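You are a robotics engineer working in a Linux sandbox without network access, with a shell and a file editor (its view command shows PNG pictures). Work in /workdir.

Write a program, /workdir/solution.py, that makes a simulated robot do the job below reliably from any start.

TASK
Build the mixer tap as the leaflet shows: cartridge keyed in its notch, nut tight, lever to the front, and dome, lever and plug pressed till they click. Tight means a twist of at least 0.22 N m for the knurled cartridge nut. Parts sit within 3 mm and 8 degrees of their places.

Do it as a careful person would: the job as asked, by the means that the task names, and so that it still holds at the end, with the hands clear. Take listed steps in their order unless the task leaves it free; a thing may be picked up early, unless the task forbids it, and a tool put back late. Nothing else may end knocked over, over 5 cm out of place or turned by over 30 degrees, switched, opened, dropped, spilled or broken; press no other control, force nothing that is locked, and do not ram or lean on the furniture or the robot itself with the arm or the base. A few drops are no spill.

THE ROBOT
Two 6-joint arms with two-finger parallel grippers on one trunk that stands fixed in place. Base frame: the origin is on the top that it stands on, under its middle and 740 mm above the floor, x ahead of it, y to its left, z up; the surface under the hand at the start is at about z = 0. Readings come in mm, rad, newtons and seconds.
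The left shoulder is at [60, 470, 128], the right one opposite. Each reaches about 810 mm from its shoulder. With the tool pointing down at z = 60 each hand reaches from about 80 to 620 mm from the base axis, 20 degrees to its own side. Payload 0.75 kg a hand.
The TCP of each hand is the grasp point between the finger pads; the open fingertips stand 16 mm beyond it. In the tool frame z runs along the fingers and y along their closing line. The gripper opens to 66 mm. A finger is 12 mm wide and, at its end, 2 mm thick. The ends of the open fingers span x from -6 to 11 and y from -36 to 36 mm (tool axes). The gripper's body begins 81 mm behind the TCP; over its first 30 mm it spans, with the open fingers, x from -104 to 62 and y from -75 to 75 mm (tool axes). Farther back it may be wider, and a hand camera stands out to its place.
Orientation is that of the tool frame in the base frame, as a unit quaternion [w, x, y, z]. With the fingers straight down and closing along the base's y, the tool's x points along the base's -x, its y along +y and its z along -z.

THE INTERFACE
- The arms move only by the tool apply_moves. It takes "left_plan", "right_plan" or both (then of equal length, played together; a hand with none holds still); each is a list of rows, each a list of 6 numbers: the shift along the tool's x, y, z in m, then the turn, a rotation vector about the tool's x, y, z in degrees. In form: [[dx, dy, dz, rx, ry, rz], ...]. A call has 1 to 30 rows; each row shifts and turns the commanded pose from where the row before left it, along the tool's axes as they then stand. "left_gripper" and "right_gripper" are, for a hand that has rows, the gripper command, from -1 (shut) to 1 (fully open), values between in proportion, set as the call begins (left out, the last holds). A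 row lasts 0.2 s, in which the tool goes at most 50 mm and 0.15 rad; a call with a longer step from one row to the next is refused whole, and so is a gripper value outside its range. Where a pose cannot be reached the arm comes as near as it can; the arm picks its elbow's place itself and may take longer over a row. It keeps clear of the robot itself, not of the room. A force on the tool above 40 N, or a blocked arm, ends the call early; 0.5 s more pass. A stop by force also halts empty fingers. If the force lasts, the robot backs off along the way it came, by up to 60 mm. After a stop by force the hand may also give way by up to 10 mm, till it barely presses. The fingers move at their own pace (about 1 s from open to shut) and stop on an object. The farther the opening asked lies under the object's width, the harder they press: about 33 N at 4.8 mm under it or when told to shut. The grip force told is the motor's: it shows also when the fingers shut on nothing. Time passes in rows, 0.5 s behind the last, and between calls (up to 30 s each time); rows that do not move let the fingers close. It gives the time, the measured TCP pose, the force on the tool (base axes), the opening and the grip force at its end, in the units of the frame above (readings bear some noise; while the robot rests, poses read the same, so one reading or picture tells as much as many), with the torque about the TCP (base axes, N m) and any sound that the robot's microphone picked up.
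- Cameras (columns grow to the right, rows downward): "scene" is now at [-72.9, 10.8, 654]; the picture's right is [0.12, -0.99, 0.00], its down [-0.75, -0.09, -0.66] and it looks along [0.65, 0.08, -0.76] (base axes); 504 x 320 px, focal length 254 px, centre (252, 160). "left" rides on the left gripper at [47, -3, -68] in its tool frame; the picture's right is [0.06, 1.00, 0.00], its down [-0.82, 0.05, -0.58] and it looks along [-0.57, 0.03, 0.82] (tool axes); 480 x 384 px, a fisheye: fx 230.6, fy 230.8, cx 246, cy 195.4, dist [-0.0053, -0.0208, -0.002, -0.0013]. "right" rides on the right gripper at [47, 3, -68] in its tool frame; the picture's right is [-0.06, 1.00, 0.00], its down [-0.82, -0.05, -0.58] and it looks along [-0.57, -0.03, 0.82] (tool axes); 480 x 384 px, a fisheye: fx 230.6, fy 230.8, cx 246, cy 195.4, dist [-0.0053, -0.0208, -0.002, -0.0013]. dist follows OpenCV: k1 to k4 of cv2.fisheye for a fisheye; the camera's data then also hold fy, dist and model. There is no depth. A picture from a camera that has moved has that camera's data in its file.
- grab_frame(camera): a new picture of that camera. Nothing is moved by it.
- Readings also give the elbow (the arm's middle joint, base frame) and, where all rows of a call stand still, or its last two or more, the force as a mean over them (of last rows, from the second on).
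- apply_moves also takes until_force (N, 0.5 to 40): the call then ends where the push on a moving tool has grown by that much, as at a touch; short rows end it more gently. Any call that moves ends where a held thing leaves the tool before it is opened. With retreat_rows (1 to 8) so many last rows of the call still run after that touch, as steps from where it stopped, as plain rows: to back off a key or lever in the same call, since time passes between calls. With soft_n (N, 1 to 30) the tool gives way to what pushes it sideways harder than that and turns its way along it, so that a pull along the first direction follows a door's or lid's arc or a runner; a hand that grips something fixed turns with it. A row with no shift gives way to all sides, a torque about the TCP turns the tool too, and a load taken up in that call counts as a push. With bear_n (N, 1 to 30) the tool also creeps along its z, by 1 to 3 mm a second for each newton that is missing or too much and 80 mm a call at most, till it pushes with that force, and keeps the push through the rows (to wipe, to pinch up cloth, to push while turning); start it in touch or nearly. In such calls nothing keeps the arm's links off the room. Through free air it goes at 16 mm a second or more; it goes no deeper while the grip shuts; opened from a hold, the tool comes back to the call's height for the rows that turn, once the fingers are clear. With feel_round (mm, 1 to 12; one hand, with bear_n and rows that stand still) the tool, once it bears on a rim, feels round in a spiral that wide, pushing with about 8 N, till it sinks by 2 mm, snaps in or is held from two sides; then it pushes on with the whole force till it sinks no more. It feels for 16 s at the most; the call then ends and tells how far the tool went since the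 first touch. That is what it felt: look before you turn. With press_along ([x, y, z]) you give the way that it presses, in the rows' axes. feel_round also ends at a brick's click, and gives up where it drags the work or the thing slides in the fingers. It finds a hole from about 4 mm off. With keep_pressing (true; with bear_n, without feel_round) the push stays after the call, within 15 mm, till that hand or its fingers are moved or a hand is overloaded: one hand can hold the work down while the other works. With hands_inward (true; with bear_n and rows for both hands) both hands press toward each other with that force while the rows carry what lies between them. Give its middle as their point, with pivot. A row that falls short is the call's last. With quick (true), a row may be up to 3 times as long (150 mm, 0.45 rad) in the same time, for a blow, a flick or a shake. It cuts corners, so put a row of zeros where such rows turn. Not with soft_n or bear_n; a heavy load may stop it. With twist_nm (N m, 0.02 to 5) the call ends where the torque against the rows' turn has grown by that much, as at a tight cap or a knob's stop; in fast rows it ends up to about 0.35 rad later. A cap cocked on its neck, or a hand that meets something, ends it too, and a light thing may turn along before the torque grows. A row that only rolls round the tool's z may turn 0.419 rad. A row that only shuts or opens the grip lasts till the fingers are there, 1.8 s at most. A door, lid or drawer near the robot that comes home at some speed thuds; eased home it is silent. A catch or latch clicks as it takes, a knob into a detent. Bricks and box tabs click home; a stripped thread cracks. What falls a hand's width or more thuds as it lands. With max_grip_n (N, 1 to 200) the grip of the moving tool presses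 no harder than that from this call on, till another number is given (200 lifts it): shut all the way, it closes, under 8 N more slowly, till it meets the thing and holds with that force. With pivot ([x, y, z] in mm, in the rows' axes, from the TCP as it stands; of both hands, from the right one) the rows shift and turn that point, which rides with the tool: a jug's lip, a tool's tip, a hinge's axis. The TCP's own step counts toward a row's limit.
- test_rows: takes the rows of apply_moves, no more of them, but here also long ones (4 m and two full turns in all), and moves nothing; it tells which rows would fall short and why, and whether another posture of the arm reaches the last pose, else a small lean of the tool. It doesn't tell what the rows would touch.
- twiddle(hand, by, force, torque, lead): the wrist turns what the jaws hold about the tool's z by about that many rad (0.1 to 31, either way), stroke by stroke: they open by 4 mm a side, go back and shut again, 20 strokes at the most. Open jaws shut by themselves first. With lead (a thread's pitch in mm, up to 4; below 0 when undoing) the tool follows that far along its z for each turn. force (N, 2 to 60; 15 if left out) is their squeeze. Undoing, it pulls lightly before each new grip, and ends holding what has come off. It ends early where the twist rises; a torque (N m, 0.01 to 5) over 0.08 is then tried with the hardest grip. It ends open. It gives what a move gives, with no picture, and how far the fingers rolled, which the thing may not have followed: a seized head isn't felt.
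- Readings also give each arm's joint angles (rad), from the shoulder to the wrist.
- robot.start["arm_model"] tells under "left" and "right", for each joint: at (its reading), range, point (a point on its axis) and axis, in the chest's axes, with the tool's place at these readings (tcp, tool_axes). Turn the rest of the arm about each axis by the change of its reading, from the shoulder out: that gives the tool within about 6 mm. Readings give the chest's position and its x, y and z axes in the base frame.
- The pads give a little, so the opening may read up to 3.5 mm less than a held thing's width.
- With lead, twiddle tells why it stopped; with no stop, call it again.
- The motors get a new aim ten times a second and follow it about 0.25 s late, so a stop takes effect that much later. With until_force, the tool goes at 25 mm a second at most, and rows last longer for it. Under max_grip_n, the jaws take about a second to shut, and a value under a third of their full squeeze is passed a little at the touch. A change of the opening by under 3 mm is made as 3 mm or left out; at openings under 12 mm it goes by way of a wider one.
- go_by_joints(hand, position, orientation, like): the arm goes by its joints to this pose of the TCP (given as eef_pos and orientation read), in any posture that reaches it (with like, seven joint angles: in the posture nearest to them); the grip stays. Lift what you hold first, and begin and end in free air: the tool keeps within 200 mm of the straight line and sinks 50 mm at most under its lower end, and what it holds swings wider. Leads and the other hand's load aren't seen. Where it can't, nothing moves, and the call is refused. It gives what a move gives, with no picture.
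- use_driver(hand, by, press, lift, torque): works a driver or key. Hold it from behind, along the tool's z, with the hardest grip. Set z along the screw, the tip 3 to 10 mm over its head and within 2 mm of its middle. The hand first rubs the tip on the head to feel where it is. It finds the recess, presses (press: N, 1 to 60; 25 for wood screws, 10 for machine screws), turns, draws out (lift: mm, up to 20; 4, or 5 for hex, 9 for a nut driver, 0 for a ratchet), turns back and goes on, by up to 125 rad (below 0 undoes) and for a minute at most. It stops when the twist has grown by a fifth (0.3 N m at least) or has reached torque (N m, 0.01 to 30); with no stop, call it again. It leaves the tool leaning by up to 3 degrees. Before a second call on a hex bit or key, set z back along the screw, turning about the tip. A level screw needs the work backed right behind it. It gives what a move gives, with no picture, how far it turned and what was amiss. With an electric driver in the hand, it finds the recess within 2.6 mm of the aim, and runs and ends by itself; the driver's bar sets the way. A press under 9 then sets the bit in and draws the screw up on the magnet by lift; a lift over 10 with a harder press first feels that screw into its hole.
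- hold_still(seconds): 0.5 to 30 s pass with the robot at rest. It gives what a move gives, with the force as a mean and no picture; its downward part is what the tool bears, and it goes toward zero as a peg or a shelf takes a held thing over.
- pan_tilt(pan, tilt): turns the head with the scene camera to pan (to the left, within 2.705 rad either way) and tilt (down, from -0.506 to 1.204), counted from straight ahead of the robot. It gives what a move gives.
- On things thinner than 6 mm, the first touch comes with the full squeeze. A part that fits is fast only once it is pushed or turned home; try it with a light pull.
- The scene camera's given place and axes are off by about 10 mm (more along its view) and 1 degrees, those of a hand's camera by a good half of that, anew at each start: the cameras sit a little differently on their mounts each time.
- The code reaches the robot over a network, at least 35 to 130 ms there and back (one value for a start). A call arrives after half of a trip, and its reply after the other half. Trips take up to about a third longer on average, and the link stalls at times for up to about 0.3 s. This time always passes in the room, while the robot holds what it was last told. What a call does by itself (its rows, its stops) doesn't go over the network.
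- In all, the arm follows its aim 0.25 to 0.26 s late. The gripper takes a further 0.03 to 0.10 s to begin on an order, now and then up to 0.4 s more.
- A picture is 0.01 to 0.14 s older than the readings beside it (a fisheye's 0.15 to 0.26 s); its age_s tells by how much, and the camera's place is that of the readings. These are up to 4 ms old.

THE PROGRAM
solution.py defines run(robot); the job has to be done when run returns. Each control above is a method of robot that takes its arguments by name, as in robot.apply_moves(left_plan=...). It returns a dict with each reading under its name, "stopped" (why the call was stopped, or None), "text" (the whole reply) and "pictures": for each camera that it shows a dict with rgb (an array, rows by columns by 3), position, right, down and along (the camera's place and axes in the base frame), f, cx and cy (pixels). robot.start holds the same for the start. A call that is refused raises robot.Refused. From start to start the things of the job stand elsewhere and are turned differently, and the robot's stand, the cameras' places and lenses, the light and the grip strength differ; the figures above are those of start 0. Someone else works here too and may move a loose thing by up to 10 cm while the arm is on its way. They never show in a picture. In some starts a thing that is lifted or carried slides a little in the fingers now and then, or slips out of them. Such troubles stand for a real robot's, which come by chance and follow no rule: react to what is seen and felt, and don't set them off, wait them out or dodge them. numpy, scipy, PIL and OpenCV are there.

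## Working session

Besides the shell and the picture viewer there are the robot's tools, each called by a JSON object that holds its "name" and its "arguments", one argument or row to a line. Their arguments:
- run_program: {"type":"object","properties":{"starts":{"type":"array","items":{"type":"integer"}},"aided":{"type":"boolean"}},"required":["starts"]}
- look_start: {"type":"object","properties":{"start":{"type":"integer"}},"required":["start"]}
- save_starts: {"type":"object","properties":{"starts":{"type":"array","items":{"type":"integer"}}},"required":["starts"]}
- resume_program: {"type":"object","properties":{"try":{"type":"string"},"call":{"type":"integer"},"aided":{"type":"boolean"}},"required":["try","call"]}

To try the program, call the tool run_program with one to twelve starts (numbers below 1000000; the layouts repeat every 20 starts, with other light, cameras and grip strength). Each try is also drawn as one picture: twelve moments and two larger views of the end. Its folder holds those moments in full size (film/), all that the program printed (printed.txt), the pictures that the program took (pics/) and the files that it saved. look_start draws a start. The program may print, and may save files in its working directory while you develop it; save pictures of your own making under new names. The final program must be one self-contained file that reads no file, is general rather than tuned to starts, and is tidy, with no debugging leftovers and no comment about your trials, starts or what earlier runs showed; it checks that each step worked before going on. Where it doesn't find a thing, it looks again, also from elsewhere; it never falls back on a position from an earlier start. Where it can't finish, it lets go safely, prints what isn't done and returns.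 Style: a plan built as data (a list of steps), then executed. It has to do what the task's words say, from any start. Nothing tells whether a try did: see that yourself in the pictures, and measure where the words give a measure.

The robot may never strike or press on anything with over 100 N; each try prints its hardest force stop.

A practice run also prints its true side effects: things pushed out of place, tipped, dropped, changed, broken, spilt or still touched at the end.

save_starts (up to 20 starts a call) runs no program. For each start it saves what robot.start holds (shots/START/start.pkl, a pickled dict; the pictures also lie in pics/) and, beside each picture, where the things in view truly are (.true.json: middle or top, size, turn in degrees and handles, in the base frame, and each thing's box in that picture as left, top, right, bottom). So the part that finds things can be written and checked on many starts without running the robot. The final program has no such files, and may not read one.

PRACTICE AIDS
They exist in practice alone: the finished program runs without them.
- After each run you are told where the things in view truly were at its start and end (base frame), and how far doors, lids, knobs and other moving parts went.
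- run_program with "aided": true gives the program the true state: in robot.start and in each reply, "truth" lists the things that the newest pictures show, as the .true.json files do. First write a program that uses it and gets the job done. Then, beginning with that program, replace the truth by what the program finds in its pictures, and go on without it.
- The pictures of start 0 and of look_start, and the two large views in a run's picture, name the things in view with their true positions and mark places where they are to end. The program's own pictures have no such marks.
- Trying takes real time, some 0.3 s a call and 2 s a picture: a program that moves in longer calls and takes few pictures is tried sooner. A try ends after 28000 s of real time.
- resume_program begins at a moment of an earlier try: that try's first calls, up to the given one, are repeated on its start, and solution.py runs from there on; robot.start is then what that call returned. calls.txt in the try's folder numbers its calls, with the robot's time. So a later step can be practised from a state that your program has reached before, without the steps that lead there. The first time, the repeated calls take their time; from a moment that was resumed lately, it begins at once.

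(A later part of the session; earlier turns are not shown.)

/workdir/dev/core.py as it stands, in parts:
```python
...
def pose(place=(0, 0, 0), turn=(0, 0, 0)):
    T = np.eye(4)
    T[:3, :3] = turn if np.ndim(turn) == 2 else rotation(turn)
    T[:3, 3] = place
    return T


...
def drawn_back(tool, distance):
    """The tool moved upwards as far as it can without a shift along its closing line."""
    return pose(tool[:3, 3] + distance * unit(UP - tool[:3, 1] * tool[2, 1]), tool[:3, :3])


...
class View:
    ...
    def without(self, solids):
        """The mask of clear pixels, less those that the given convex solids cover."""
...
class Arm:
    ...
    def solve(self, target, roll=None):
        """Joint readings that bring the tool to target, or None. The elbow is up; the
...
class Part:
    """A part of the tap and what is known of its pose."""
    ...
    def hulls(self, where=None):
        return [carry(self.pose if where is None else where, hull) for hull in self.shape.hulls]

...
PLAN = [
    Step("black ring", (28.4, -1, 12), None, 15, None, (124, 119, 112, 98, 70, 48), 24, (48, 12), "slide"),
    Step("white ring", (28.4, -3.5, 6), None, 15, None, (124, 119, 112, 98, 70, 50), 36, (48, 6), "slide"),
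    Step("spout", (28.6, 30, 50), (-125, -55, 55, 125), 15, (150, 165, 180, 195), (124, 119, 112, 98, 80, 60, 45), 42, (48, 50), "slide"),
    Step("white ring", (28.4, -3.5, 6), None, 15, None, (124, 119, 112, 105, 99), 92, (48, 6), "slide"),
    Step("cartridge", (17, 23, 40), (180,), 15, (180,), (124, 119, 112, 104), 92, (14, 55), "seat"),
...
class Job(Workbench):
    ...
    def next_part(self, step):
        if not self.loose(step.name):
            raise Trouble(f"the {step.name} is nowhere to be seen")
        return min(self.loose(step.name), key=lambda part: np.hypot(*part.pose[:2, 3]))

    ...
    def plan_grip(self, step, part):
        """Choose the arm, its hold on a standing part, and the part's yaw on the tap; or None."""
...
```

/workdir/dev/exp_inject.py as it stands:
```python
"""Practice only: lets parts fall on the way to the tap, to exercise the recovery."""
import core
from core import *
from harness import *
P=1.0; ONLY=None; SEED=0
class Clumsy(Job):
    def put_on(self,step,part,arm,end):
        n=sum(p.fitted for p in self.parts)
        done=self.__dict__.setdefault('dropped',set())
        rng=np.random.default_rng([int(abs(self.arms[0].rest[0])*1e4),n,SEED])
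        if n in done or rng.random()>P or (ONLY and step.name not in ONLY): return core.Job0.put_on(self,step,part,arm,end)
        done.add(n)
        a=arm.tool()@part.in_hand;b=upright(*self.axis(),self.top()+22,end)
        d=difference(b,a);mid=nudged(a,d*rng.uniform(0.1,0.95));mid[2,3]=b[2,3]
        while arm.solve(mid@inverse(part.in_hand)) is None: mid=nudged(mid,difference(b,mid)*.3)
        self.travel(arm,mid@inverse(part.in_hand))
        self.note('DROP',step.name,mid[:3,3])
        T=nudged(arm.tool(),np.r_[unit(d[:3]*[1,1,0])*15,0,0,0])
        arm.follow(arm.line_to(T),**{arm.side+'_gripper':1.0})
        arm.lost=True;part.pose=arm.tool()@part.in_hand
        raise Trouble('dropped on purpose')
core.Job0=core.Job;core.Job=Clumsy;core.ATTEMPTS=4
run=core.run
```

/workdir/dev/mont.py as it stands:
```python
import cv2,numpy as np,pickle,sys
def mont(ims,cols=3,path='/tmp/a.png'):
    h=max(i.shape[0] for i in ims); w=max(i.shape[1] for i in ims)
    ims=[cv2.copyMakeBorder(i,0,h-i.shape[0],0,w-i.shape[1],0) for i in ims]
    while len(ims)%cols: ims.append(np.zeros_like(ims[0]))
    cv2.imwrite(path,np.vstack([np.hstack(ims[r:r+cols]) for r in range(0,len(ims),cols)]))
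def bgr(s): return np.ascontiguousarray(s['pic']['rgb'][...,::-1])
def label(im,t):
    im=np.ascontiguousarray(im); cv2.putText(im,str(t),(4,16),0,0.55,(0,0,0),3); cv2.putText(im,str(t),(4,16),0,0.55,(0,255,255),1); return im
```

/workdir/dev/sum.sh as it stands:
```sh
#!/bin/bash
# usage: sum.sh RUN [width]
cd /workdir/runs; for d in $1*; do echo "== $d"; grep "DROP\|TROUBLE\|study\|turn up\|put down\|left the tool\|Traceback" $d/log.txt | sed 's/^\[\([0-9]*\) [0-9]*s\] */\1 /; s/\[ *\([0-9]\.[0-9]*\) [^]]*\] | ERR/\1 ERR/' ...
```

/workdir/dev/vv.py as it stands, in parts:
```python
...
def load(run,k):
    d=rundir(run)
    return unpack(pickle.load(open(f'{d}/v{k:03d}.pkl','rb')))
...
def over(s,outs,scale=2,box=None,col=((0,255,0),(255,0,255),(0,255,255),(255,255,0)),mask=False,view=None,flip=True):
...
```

```bash
cd /workdir; bash dev/sum.sh 038 150 40
```

```text
== 038_start10
246 DROP nut [ -20.45 -153.1 183. ]
247 TROUBLE nut dropped on purpose
289 study nut 3 [ -20.62 -152.77 21.61] tilt 1 0.64 ERR [ 0.4 0.2 -0.5] tilt 0
411 DROP dome [ 33.73 -82.92 182.88]
412 TROUBLE dome dropped on purpose
491 study dome 3 [ 0.49 0.16 70.2 ] tilt 178 0.44 ERR [-68.5 243.2 29.3] tilt 90
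499 study dome 3 [ 69.24 -243.25 41.32] tilt 90 0.62 ERR [ 0.3 -0.3 0.3] tilt 90
499 turn up dome right cost 80 tilt 90 lean 55 room [ 9.19 inf 18.84]
515 put down dome [ 62.53 -207.48 16.46] tilt 9 lean 26
529 study dome 3 [ 60.69 -209.07 34.92] tilt 0 0.65 ERR [-0.3 -1.1 -0.1] tilt 0
581 DROP lever [ 11. -3.68 182.88]
582 TROUBLE lever dropped on purpose
624 study lever 3 [ 2.74 3.66 131.34] tilt 159 0.28 ERR [ 43.8 319.1 102.5] tilt 39 dyaw 150
666 study lever 3 [-3.45 -3.87 40.47] tilt 23 0.48 ERR [ 40.2 319.2 38.6] tilt 39 dyaw 145
666 TROUBLE lever there is no way to take the lever
707 study lever 3 [ -1.29 2.63 139.56] tilt 131 0.33 ERR [ 48.8 319.3 97. ] tilt 39 dyaw 157
750 study lever 3 [-39.19 -2.12 43.56] tilt 101 0.37 ERR [ 33.6 339.3 7. ] tilt 39 dyaw 66
758 study lever 3 [-71.46 -49.07 41.81] tilt 72 0.3 ERR [ 15.4 294.1 11.6] tilt 39 dyaw 66
765 study lever 3 [-55.2 42.76 60.74] tilt 74 0.39 ERR [ 51.2 365.4 26.4] tilt 39 dyaw -6
773 study lever 3 [-3.06 -4.5 40.37] tilt 157 0.55 ERR [ 46.3 330.8 15.9] tilt 39 dyaw 115
773 TROUBLE lever there is no way to take the lever
813 study lever 3 [ 2.59 4.79 129.68] tilt 157 0.35 ERR [ 47. 322.2 94.6] tilt 39 dyaw 147
855 study lever 3 [-49.37 -6.49 64.61] tilt 81 0.38 ERR [ 27.8 299.6 86.1] tilt 39 dyaw -163
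863 study lever 3 [-58.59 24.03 52.53] tilt 79 0.31 ERR [ 52.3 332.3 22.3] tilt 39 dyaw -31
870 study lever 3 [-46.22 20.01 50.29] tilt 78 0.44 ERR [ -1.4 348.8 24.7] tilt 39 dyaw 143
870 TROUBLE lever there is no way to take the lever
Stopped: the lever could not be fitted. Not done: lever, plug, pointing the spout
== 038_start13
223 TROUBLE nut a pose is out of reach
266 study nut 3 [ -29.91 -220.25 21.25] tilt 1 0.64 ERR [ 0.1 -0.2 -0.8] tilt 0
282 DROP nut [-13.09 -91.08 183. ]
283 TROUBLE nut dropped on purpose
325 study nut 3 [ -7.21 -100.53 21.73] tilt 1 0.64 ERR [ 0.8 -0.5 -0.4] tilt 0
437 DROP dome [ 14.53 -36.71 183.37]
438 TROUBLE dome dropped on purpose
478 study dome 3 [ -5.08 2.37 117.94] tilt 154 0.24 ERR [ 39.9 169.4 77. ] tilt 90
518 study dome 3 [ -44.29 -166.7 40.79] tilt 88 0.5 ERR [ 0.7 0.3 -0.2] tilt 90
518 turn up dome right cost 79 tilt 88 lean 43 room [21.96 inf 17.77]
535 put down dome [ -27.08 -177.94 16.45] tilt 9 lean 36
549 study dome 3 [ -28.23 -180.95 35.28] tilt 0 0.6 ERR [ 0.8 -1. 0.2] tilt 0
605 DROP lever [101.07 -43.5 183.37]
606 TROUBLE lever dropped on purpose
649 study lever 3 [121.91 -90.94 25.84] tilt 172 0.59 ERR [ 0.6 -0. -0.3] tilt 173 dyaw -180
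649 turn up lever left cost 268 tilt 172 lean 44 room [2.18 0.32 7.07]
669 put down lever [ -11.95 -210. 32.8 ] tilt 90 lean 47
688 study lever 3 [ 2.19 -208.17 33.05] tilt 88 0.5 ERR [ 2.6 -1.6 -3.1] tilt 88 dyaw 78
688 turn up lever right cost 95 tilt 88 lean 13 room [28.87 0.24 11.96]
704 put down lever [ -23.95 -151.7 22.94] tilt 32 lean 58
720 study lever 3 [ -49.1 -149.62 32.8 ] tilt 90 0.56 ERR [ 1. -0.9 -0.2] tilt 90 dyaw 88
720 turn up lever left cost 100 tilt 90 lean 29 room [18.17 2.74 3.51]
740 put down lever [ -33.5 -177.48 19.47] tilt 21 lean 44
758 study lever 3 [ -31.81 -171.96 24.07] tilt 1 0.63 ERR [ 0.1 0. -0.6] tilt 0 dyaw 1
833 DROP plug [ 27.53 -107.37 193.9 ]
834 TROUBLE plug dropped on purpose
904 TROUBLE plug the plug is nowhere to be seen
948 study plug 3 [ -0.86 -0.64 163.95] tilt 5 0.36 ERR [-411.9 289.3 154.6] tilt 90
980 TROUBLE plug the plug is nowhere to be seen
1023 study plug 3 [ -0.89 0.4 163.76] tilt 4 0.3 ERR [-411.9 290.4 154.5] tilt 90
1055 TROUBLE plug the plug is nowhere to be seen
Stopped: the plug could not be fitted. Not done: plug, pointing the spout
== 038_start14
272 DROP nut [ -3.24 -15.07 183. ]
273 TROUBLE nut dropped on purpose
315 study nut 3 [ -2.49 -12.24 145.34] tilt 42 0.67 ERR [0.5 0.8 0.3] tilt 44
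420 DROP dome [ 25.19 -60.01 183.3 ]
421 TROUBLE dome dropped on purpose
467 study dome 3 [ 22.78 -60.86 47. ] tilt 0 0.74 ERR [ 0.8 1.1 -0. ] tilt 0
534 DROP lever [ 89.49 -40.52 183.07]
535 TROUBLE lever dropped on purpose
580 study lever 3 [ 78.87 -15.85 24.04] tilt 1 0.67 ERR [1.3 0.5 0.3] tilt 0 dyaw 1
629 DROP plug [ 29.18 -153.27 193.9 ]
630 TROUBLE plug dropped on purpose
676 study plug 3 [ 121.98 -257.68 18.7 ] tilt 177 0.66 ERR [2. 1.3 0. ] tilt 180
676 turn up plug right cost 307 tilt 177 lean 2 room [12.51 inf 0.89]
691 TROUBLE plug there is no place to set the plug down
737 study plug 3 [ 179.89 -300.95 7. ] tilt 9 0.46 ERR [ 1.9 2. -2.3] tilt 90
761 TROUBLE plug the plug was not gripped across its middle
806 study plug 3 [ 181.61 -301.61 6.31] tilt 13 0.54 ERR [ 3.7 1.4 -3. ] tilt 90
812 TROUBLE plug the plug is no longer where it was
Stopped: the plug could not be fitted. Not done: plug, pointing the spout
== 038_start15
232 DROP nut [ -25.53 -170.72 183. ]
233 TROUBLE nut dropped on purpose
276 study nut 3 [ -29.3 -181.02 21.54] tilt 1 0.66 ERR [ 0.7 -0. -0.6] tilt 0
377 DROP dome [ 39.38 -102.66 182.45]
378 TROUBLE dome dropped on purpose
424 study dome 3 [ 38.35 -103.52 34.98] tilt 0 0.69 ERR [ 0.4 -0.5 -0.1] tilt 0
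475 DROP lever [ 63.89 -30.2 182.45]
476 TROUBLE lever dropped on purpose
521 study lever 3 [142.82 -35.97 28.16] tilt 166 0.6 ERR [-0.2 -0.3 -0.5] tilt 165 dyaw 179
521 turn up lever right cost 233 tilt 166 lean 51 room [13.8 0.39 12.23]
536 put down lever [ 125.98 -109.65 32.8 ] tilt 90 lean 28
537 TROUBLE lever row 19 steps farther than a row can; nothing moved
538 put down lever [ 125.98 -109.65 32.8 ] tilt 90 lean 28
539 TROUBLE lever row 19 steps farther than a row can; nothing moved
540 put down lever [ 125.98 -109.65 32.8 ] tilt 90 lean 28
541 TROUBLE lever row 19 steps farther than a row can; nothing moved
542 put down lever [ 125.98 -109.65 32.8 ] tilt 90 lean 28
```

```bash
cd /workdir; grep -B14 "TROUBLE nut a pose" runs/038_start13/log.txt | cut -c1-200; echo; grep -A22 "turn up plug" runs/038_start14/log.txt | cut -c1-220; grep ">>" runs/038_start1[04]/log.txt | grep -i "force" | cut -c1-260
```

```text
[208 261s]    press 18 [ 0.67  0.21 92.93] [ 0.68 -0.04 21.45] 13.9
[209 263s]    press 21 [ 1.61 -1.17 92.06] [ 1.73 -3.81 26.92] 13.9
[210 264s]    press 24 [ 1.76 -1.2  92.  ] [ 1.72 -3.47 33.49] 13.9
[214 268s] look 66 check cartridge (103, 0.83) [ 0.04 -0.07 -0.02  0.01  0.01  0.02]
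[214 268s]    inspect cartridge [-1.15  1.02 92.95] tilt 1.3 yaw 178.4 72 0.58 [0.56 0.55 0.29 0.24] | ERR [-0.9  0.3  1.5] tilt 0 dyaw -2
[214 268s] CHECKPOINT step5 call 214
[214 268s] plan nut right cost 17 room [19.82   inf  5.53] side 65 end 3 hand yaw 65 lean 30
[215 269s] route left [-40. 330. 260.] room 82 top 260
[217 274s] route right [ -30.25 -221.37   88.22] room 103 top 262
[220 281s] look 67 spot nut (88, 0.72) [ 0.54  0.25  0.03  0.03 -0.01  0.02]
[220 281s]    spot [ -29.86 -220.01   11.91] [ 0.24 -0.51 -1.74  0.   -0.05 -0.02] 70 0.71 0.69 | ERR [ 0.2 -0.1 -0.6] tilt 0
[220 281s]    key 0 | ERR [ 0.2 -0.1 -0.6] tilt 0
[222 282s] look 68 spot nut (62, 0.6) [ 0.13 -0.27 -0.   -0.05  0.02  0.04]
[222 282s]    spot [ -29.84 -219.96   12.02] [ 0.02  0.05  0.12  0.16 -0.05 -0.08] 67 0.68 0.66 | ERR [ 0.2 -0.  -0.5] tilt 0
[223 284s] TROUBLE nut a pose is out of reach

[676 952s] turn up plug right cost 307 tilt 177 lean 2 room [12.51   inf  0.89]
[677 964s] route right [ 125.34 -255.8    82.35] room 27 top 131
[680 969s] look 185 spot plug (23, 0.98) [-0.   -0.14  0.04  0.1   0.    0.01]
[680 969s]    spot [ 121.48 -257.33   26.8 ] [-0.14  0.5   0.81 -0.45  0.45 -0.02] 42 0.56 0.54 | ERR [1.8 1.8 0.8] tilt 180
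[682 970s] look 186 spot plug (21, 0.94) [ 0.04  0.09  0.01  0.01 -0.01 -0.  ]
[682 970s]    spot [ 121.46 -257.09   27.31] [-0.03  0.24  0.51 -2.6   0.22 -0.23] 45 0.61 0.58 | ERR [1.7 1.7 1.3] tilt 180
[685 973s] look 187 spot plug (16, 0.91) [ 0.07  0.07  0.06  0.01 -0.01 -0.01]
[685 973s]    spot [ 121.45 -257.33   27.26] [-0.01 -0.24 -0.05  0.29 -0.02  0.01] 46 0.61 0.59 | ERR [1.7 1.5 1.3] tilt 180
[685 973s]    at [-0.68  0.12 -0.01  0.39 -0.18 -0.24]
[686 974s]    shut 16.5 32.8 [-0.48  0.31  1.1   0.47 -0.32 -0.23]
[687 974s] look 188 hold plug (13, 0.94) [-0.02 -0.05 -0.01 -0.    0.    0.  ]
[687 974s]    hold 16.5 [-0.35 -0.68 -0.16 -0.02  0.73 -0.  ] 32 0.62 0.59 tilt 177.6 | ERR [1.2 1.9 1.4] tilt 180
[689 975s] look 189 hold plug (14, 0.96) [-0.01 -0.04 -0.   -0.    0.    0.  ]
[689 975s]    hold 16.5 [ 0.02  0.02 -0.02 -0.18  0.17 -0.03] 35 0.66 0.62 tilt 177.9 | ERR [1.1 1.7 1.4] tilt 180
[691 977s] look 190 hold plug (16, 0.97) [-0.03 -0.03 -0.01  0.    0.01  0.01]
[691 977s]    hold 16.5 [ 0.26  0.14 -0.47 -0.41 -0.82 -0.06] 32 0.61 0.58 tilt 178.0 | ERR [1.  1.5 2. ] tilt 180
[691 977s] TROUBLE plug there is no place to set the plug down
[695 982s] route right [ -40. -330.  260.] room 107 top 260
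[697 987s] route left [-40. 330. 260.] room 118 top 264
[700 989s] route left [-10. 190. 220.] room 114 top 261
[703 993s] look 191 survey (119, 0.85) [-0.17  0.05  0.03  0.17  0.06 -0.03]
[703 993s] route left [110. 190. 200.] room 102 top 222
[706 996s] look 192 survey (70, 0.77) [ 0.1   0.05  0.09  0.   -0.05 -0.01]
runs/038_start10/log.txt:[226 294s]    >> apply_moves {} stopped in row 4 (right hand): the force on the tool passed its limit at 40 N (the readings are from after the stop); the commanded pose is now the measured one | stopped in row 4 (right hand): the force
runs/038_start14/log.txt:[760 1074s]    >> apply_moves {'right_gripper': -1.0} stopped in row 1 (right hand): the force on the tool passed its limit at 48 N (the readings are from after the stop); the commanded pose is now the measured one | stopped in row 1 (
```

View /workdir/runs/038_start10/film.png

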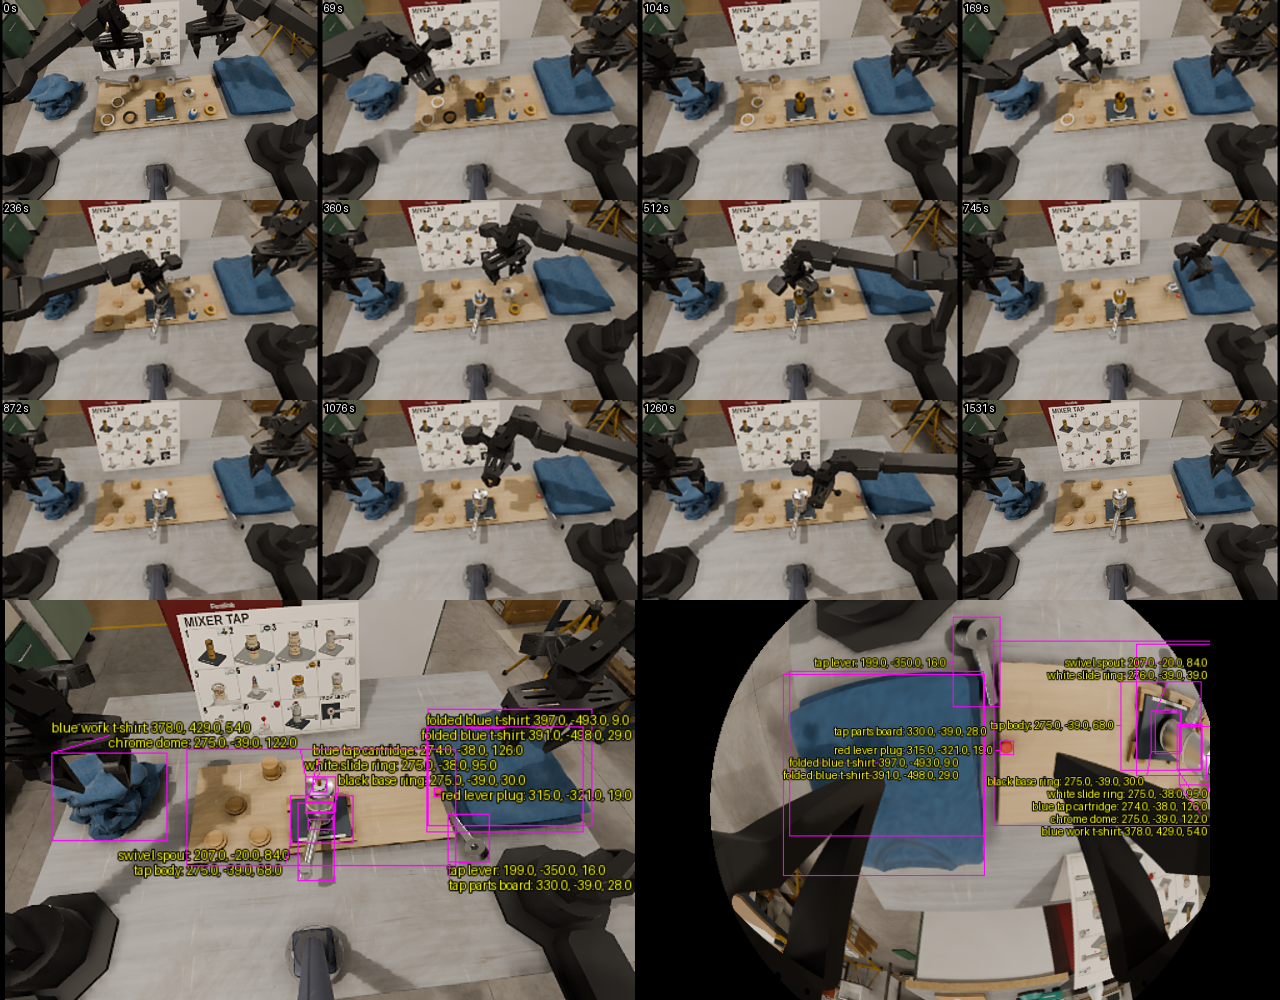

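```bash
cd /workdir; cat > dev/off.py <<'E'
"""offline planning on checkpoints"""
import sys; sys.path.insert(0,'/workdir/dev')
from vv import *
import exp_inject, time, core
class R:
    def log(s,*a): print(*a)
    def true(s,*a): return ''
def job(path):
    j,n,y0=pickle.load(open('/workdir/runs/'+path,'rb'));j.robot=R();j.failed_holds=[];return j
class Stop(Exception): pass
def ap(self,*a): raise Stop
core.Job0.approach=ap
E
cat > /tmp/t.py <<'E'
import sys; sys.path.insert(0,'/workdir/dev')
from off import *
j=job('038_start13/ck_step5.pkl');st=PLAN[5];p=j.next_part(st)
arm,hold,end=j.plan_grip(st,p)
print(arm.limits.T)
print(arm.solve(p.pose@hold),arm.solve(drawn_back(p.pose@hold,60)))
E
python /tmp/t.py; sed -n '/^\[22[0-9] /p' runs/038_start10/log.txt | cut -c1-170
```

```text
plan nut right cost 17 room [19.82   inf  5.53] side 65 end 3 hand yaw 65 lean 30
[[-2.97 -1.74  0.62 -2.97 -1.75 -2.97]
 [ 2.97  1.14  3.03  2.97  2.12  2.97]]
[ 0.96  0.01  2.38  0.36  0.31 -0.55] [ 0.96 -0.14  2.29  0.19  0.54 -0.37]
[220 285s]    press 4 [  0.96  -0.79 103.84] [-2.14 -5.01  4.63] 14.1
[221 286s]    press 8 [ 0.89 -0.53 99.68] [ 1.3   0.77 11.74] 14.1
[222 288s]    press 12 [ 0.7  -0.86 98.77] [ 3.61  5.13 13.55] 14.1
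[223 289s]    press 15 [ 0.85 -0.44 94.71] [-0.87 -2.29 15.34] 14.1
[224 291s]    press 18 [ 0.96 -0.37 93.12] [ 4.02  6.89 17.28] 14.1
[225 292s]    press 21 [ 1.45  0.5  92.06] [-1.37 -3.72 21.5 ] 14.1
[226 294s]    >> apply_moves {} stopped in row 4 (right hand): the force on the tool passed its limit at 40 N (the readings are from after the stop); the commanded pose i
[226 294s]    press 24 [ 1.73  1.49 91.89] [ 2.29  4.65 35.64] 14.1
```

```bash
cd /workdir; sed -n '/TROUBLE lever dropped/,/TROUBLE lever there is no way/p' runs/038_start10/log.txt | grep -v "route" | cut -c1-150 | awk '/look/{n++; if(n%6) next} {print}' | head -50; grep -n "lead" runs/038_start10/log.txt | tail -60 | awk 'NR%3==0' | cut -c1-140
```

```text
[582 861s] TROUBLE lever dropped on purpose
[608 894s] look 166 survey (138, 0.9) [-0.1   0.08  0.32  0.03 -0.    0.08]
[617 906s] found plug [  40.09 -282.13   11.87] yaw 0 tilt 2.4 0.65
[617 906s]    inspect lever [  0.44   1.55 139.91] tilt 0.9 yaw -178.6 69 0.2 [0.19 0.15 0.15] | ERR [ 39.7 310.7 143.4] tilt 39 dyaw 164
[621 916s] look 172 survey (134, 0.86) [ 0.13  0.05 -0.11  0.12 -0.05  0.03]
[624 921s]    study lever 3 [  2.74   3.66 131.34] tilt 159 [  0.28 127.19   0.28  76.27   0.27  54.45   0.27  45.67   0.27 100.24] | ERR [ 43.8 319.1
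[639 956s] look 178 survey (102, 0.62) [-0.08 -0.07 -0.08 -0.    0.02 -0.04]
[656 979s] look 184 survey (137, 0.8) [ 0.17  0.01 -0.14 -0.04  0.05 -0.04]
[658 981s]    lead [-39.6  -20.8   46.38] 0.197 (0.63, array([-24.05,  -8.69,  56.45]), 70)
[666 997s]    study lever 3 [-3.45 -3.87 40.47] tilt 23 [  0.48 155.43   0.35 145.5    0.35  30.44   0.32 158.59   0.31 147.99] | ERR [ 40.2 319.2  38
[666 997s] CHECKPOINT found1_2 call 666
[666 997s] TROUBLE lever there is no way to take the lever
427:[484 694s]    lead [-48.55  29.05  56.05] 0.114 (0.47, array([-27.19,  -5.43,  74.95]), 118)
437:[491 712s]    lead [-77.6   29.05  32.05] 0.093 (0.35, array([-71.88,  -1.42,  47.41]), 88)
440:[491 712s]    lead [-19.5  -29.05  56.05] 0.08 (0.35, array([-71.88,  -1.42,  47.41]), 88)
596:[658 981s]    lead [-39.6  -20.8   46.38] 0.197 (0.63, array([-24.05,  -8.69,  56.45]), 70)
666:[742 1141s]    lead [-60.4    0.    34.38] 0.189 (0.34, array([-37.59,  -1.08,  44.44]), 94)
669:[742 1141s]    lead [-39.6   20.8   46.38] 0.178 (0.34, array([-37.59,  -1.08,  44.44]), 94)
672:[742 1141s]    lead [-60.4  -41.6   34.38] 0.14 (0.34, array([-37.59,  -1.08,  44.44]), 94)
675:[742 1141s]    lead [-81.2  -20.8   22.38] 0.126 (0.34, array([-37.59,  -1.08,  44.44]), 94)
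678:[742 1141s]    lead [-102.    -20.8    22.38] 0.098 (0.34, array([-37.59,  -1.08,  44.44]), 94)
695:[758 1207s]    lead [-60.4   62.4   34.38] 0.089 (0.3, array([-73.47,  17.43,  32.59]), 119)
772:[848 1404s]    lead [-39.6    0.    46.38] 0.193 (0.35, array([-41.98, -10.92,  67.14]), 97)
775:[848 1404s]    lead [-60.4   20.8   34.38] 0.18 (0.35, array([-41.98, -10.92,  67.14]), 97)
778:[848 1404s]    lead [-60.4  -41.6   34.38] 0.142 (0.35, array([-41.98, -10.92,  67.14]), 97)
781:[848 1404s]    lead [-81.2    0.    22.38] 0.134 (0.35, array([-41.98, -10.92,  67.14]), 97)
784:[848 1404s]    lead [-102.      0.     22.38] 0.107 (0.35, array([-41.98, -10.92,  67.14]), 97)
```

```bash
cd /workdir; cat > /tmp/t.py <<'E'
import sys; sys.path.insert(0,'/workdir/dev')
from vv import *
ims=[]
for k in (163,165,168,170,180,185):
    s=load('038_start10',k);v=s['view']
    m=v.without([h for n,p in s['parts'] if n not in('lever',) for h in Part(n,p).hulls()])
    ims.append(label(over(s,[],1,None,mask=m),k))
mont(ims,3)
E
python /tmp/t.py
```

```text
(no output)
```

View /tmp/a.png

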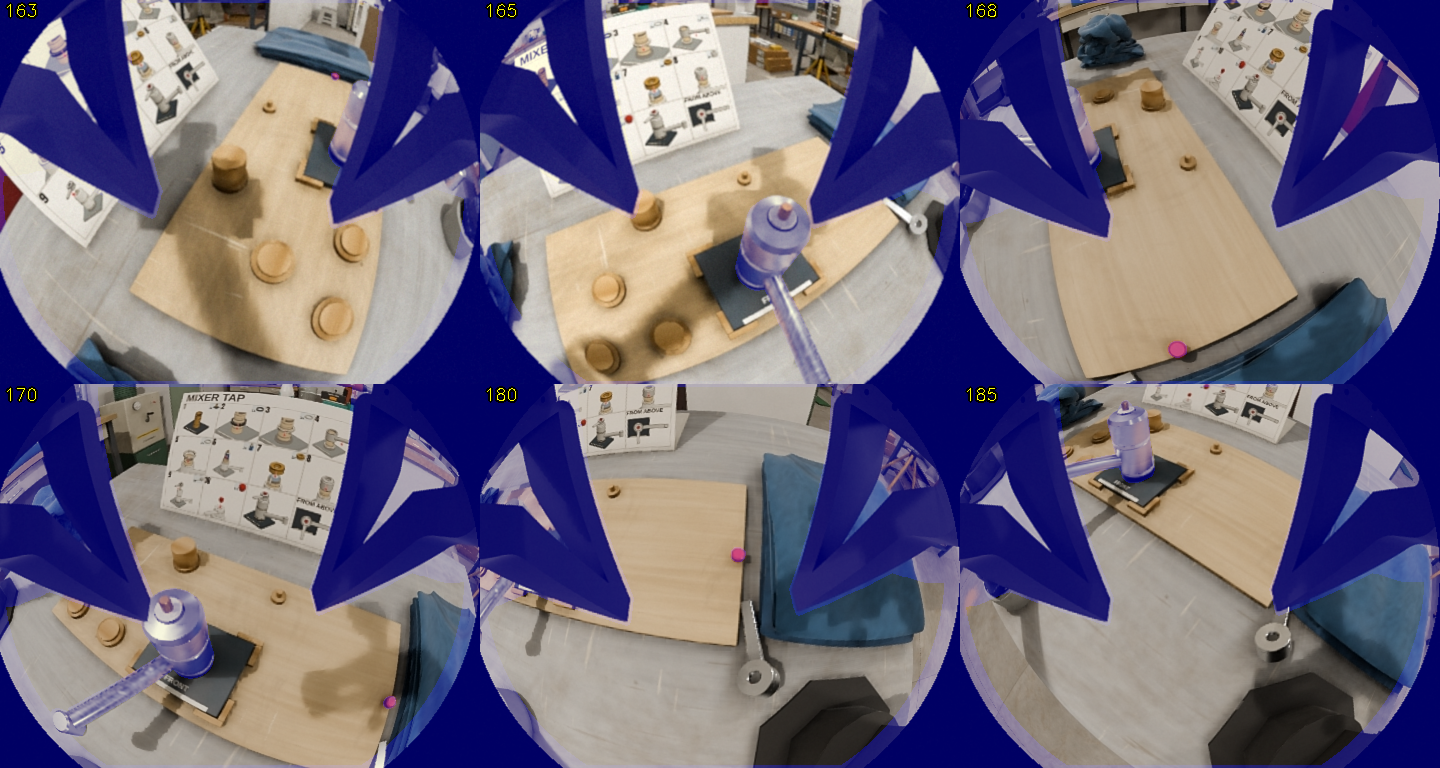

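```bash
cd /workdir; python - <<'E'
import json,glob
for k in range(20):
    fs=glob.glob(f'shots/{k}/**/*scene*.true.json',recursive=True)
    if not fs: continue
    t=json.load(open(fs[0]));t=t if isinstance(t,list) else t.get('things',t)
    b=[x for x in t if x['name']=='tap body'][0]['centre']
    print(k,b[1],[(x['name'][:8],[round(x['centre'][0]-b[0]),round(x['centre'][1]-b[1]),round(x['centre'][2])],[round(v) for v in x['size']],round(x.get('yaw',0))) for x in t if 'shirt' in x['name'] or 'leaf' in x['name']][:4] if k in (0,4,12) else [([round(x['centre'][0]-b[0]),round(x['centre'][1]-b[1])],round(x.get('yaw',0))) for x in t if 'leaf' in x['name']], [round(x['centre'][1]-b[1]) for x in t if 'shirt' in x['name']])
E
```

```text
Traceback (most recent call last):
  File "<stdin>", line 7, in <module>
KeyError: 'size'
```

```bash
cd /workdir; python - <<'E'
import json,glob
for k in range(20):
    fs=glob.glob(f'shots/{k}/**/*scene*.true.json',recursive=True)
    if not fs: continue
    t=json.load(open(fs[0]));t=t if isinstance(t,list) else t.get('things',t)
    b=[x for x in t if x['name']=='tap body'][0]['centre']
    print(k,b[1],[(x['name'][:6],round(x['centre'][0]-b[0]),round(x['centre'][1]-b[1]))+((x.get('size'),round(x['centre'][2])) if k==0 else ()) for x in t if 'shirt' in x['name'] or 'leaf' in x['name']])
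E
```

```text
0 10.0 [('mixer ', 344, -27, [420.0, 193.0, 265.0], 133), ('folded', 116, -457, [286.0, 372.0, 20.0], 29), ('blue w', 103, 469, None, 54), ('folded', 122, -453, [286.0, 372.0, 20.0], 9)]
1 10.0 [('mixer ', 327, 59), ('folded', 116, -457), ('folded', 122, -453), ('blue w', 103, 469)]
2 10.0 [('folded', 116, -457), ('folded', 122, -453), ('mixer ', 363, 102)]
3 10.0 [('mixer ', 367, 103), ('folded', 116, -457), ('folded', 122, -453), ('blue w', 103, 469)]
4 -40.0 [('mixer ', 365, 34), ('folded', 116, -457), ('folded', 122, -453), ('blue w', 103, 469)]
5 10.0 [('mixer ', 366, 30), ('folded', 116, -457), ('folded', 122, -453), ('blue w', 103, 469)]
6 10.0 [('mixer ', 340, -37), ('folded', 116, -457), ('blue w', 103, 469), ('folded', 122, -453)]
7 -40.0 [('folded', 116, -457), ('mixer ', 303, 101), ('folded', 122, -453), ('blue w', 103, 469)]
8 10.0 [('mixer ', 307, 62), ('blue w', 103, 469), ('folded', 116, -457), ('folded', 122, -453)]
9 10.0 [('mixer ', 315, -49), ('folded', 116, -457), ('folded', 122, -453), ('blue w', 103, 469)]
10 -40.0 [('mixer ', 375, 71), ('blue w', 103, 469), ('folded', 116, -457), ('folded', 122, -453)]
11 10.0 [('mixer ', 378, 18), ('blue w', 103, 469), ('folded', 116, -457), ('folded', 122, -453)]
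12 60.0 [('mixer ', 316, -39), ('folded', 116, -457), ('folded', 122, -453), ('blue w', 103, 469)]
13 60.0 [('folded', 116, -457), ('mixer ', 347, 20), ('folded', 122, -453), ('blue w', 103, 469)]
14 -40.0 [('mixer ', 371, 98), ('folded', 116, -457), ('folded', 122, -453), ('blue w', 103, 469)]
15 -40.0 [('folded', 116, -457), ('folded', 122, -453), ('mixer ', 377, 60), ('blue w', 103, 469)]
16 -40.0 [('mixer ', 361, 77), ('blue w', 103, 469), ('folded', 116, -457), ('folded', 122, -453)]
17 10.0 [('mixer ', 338, -18), ('folded', 116, -457), ('folded', 122, -453), ('blue w', 103, 469)]
18 10.0 [('mixer ', 305, 20), ('folded', 116, -457), ('folded', 122, -453), ('blue w', 103, 469)]
19 10.0 [('mixer ', 361, 32), ('folded', 116, -457), ('blue w', 103, 469), ('folded', 122, -453)]
```

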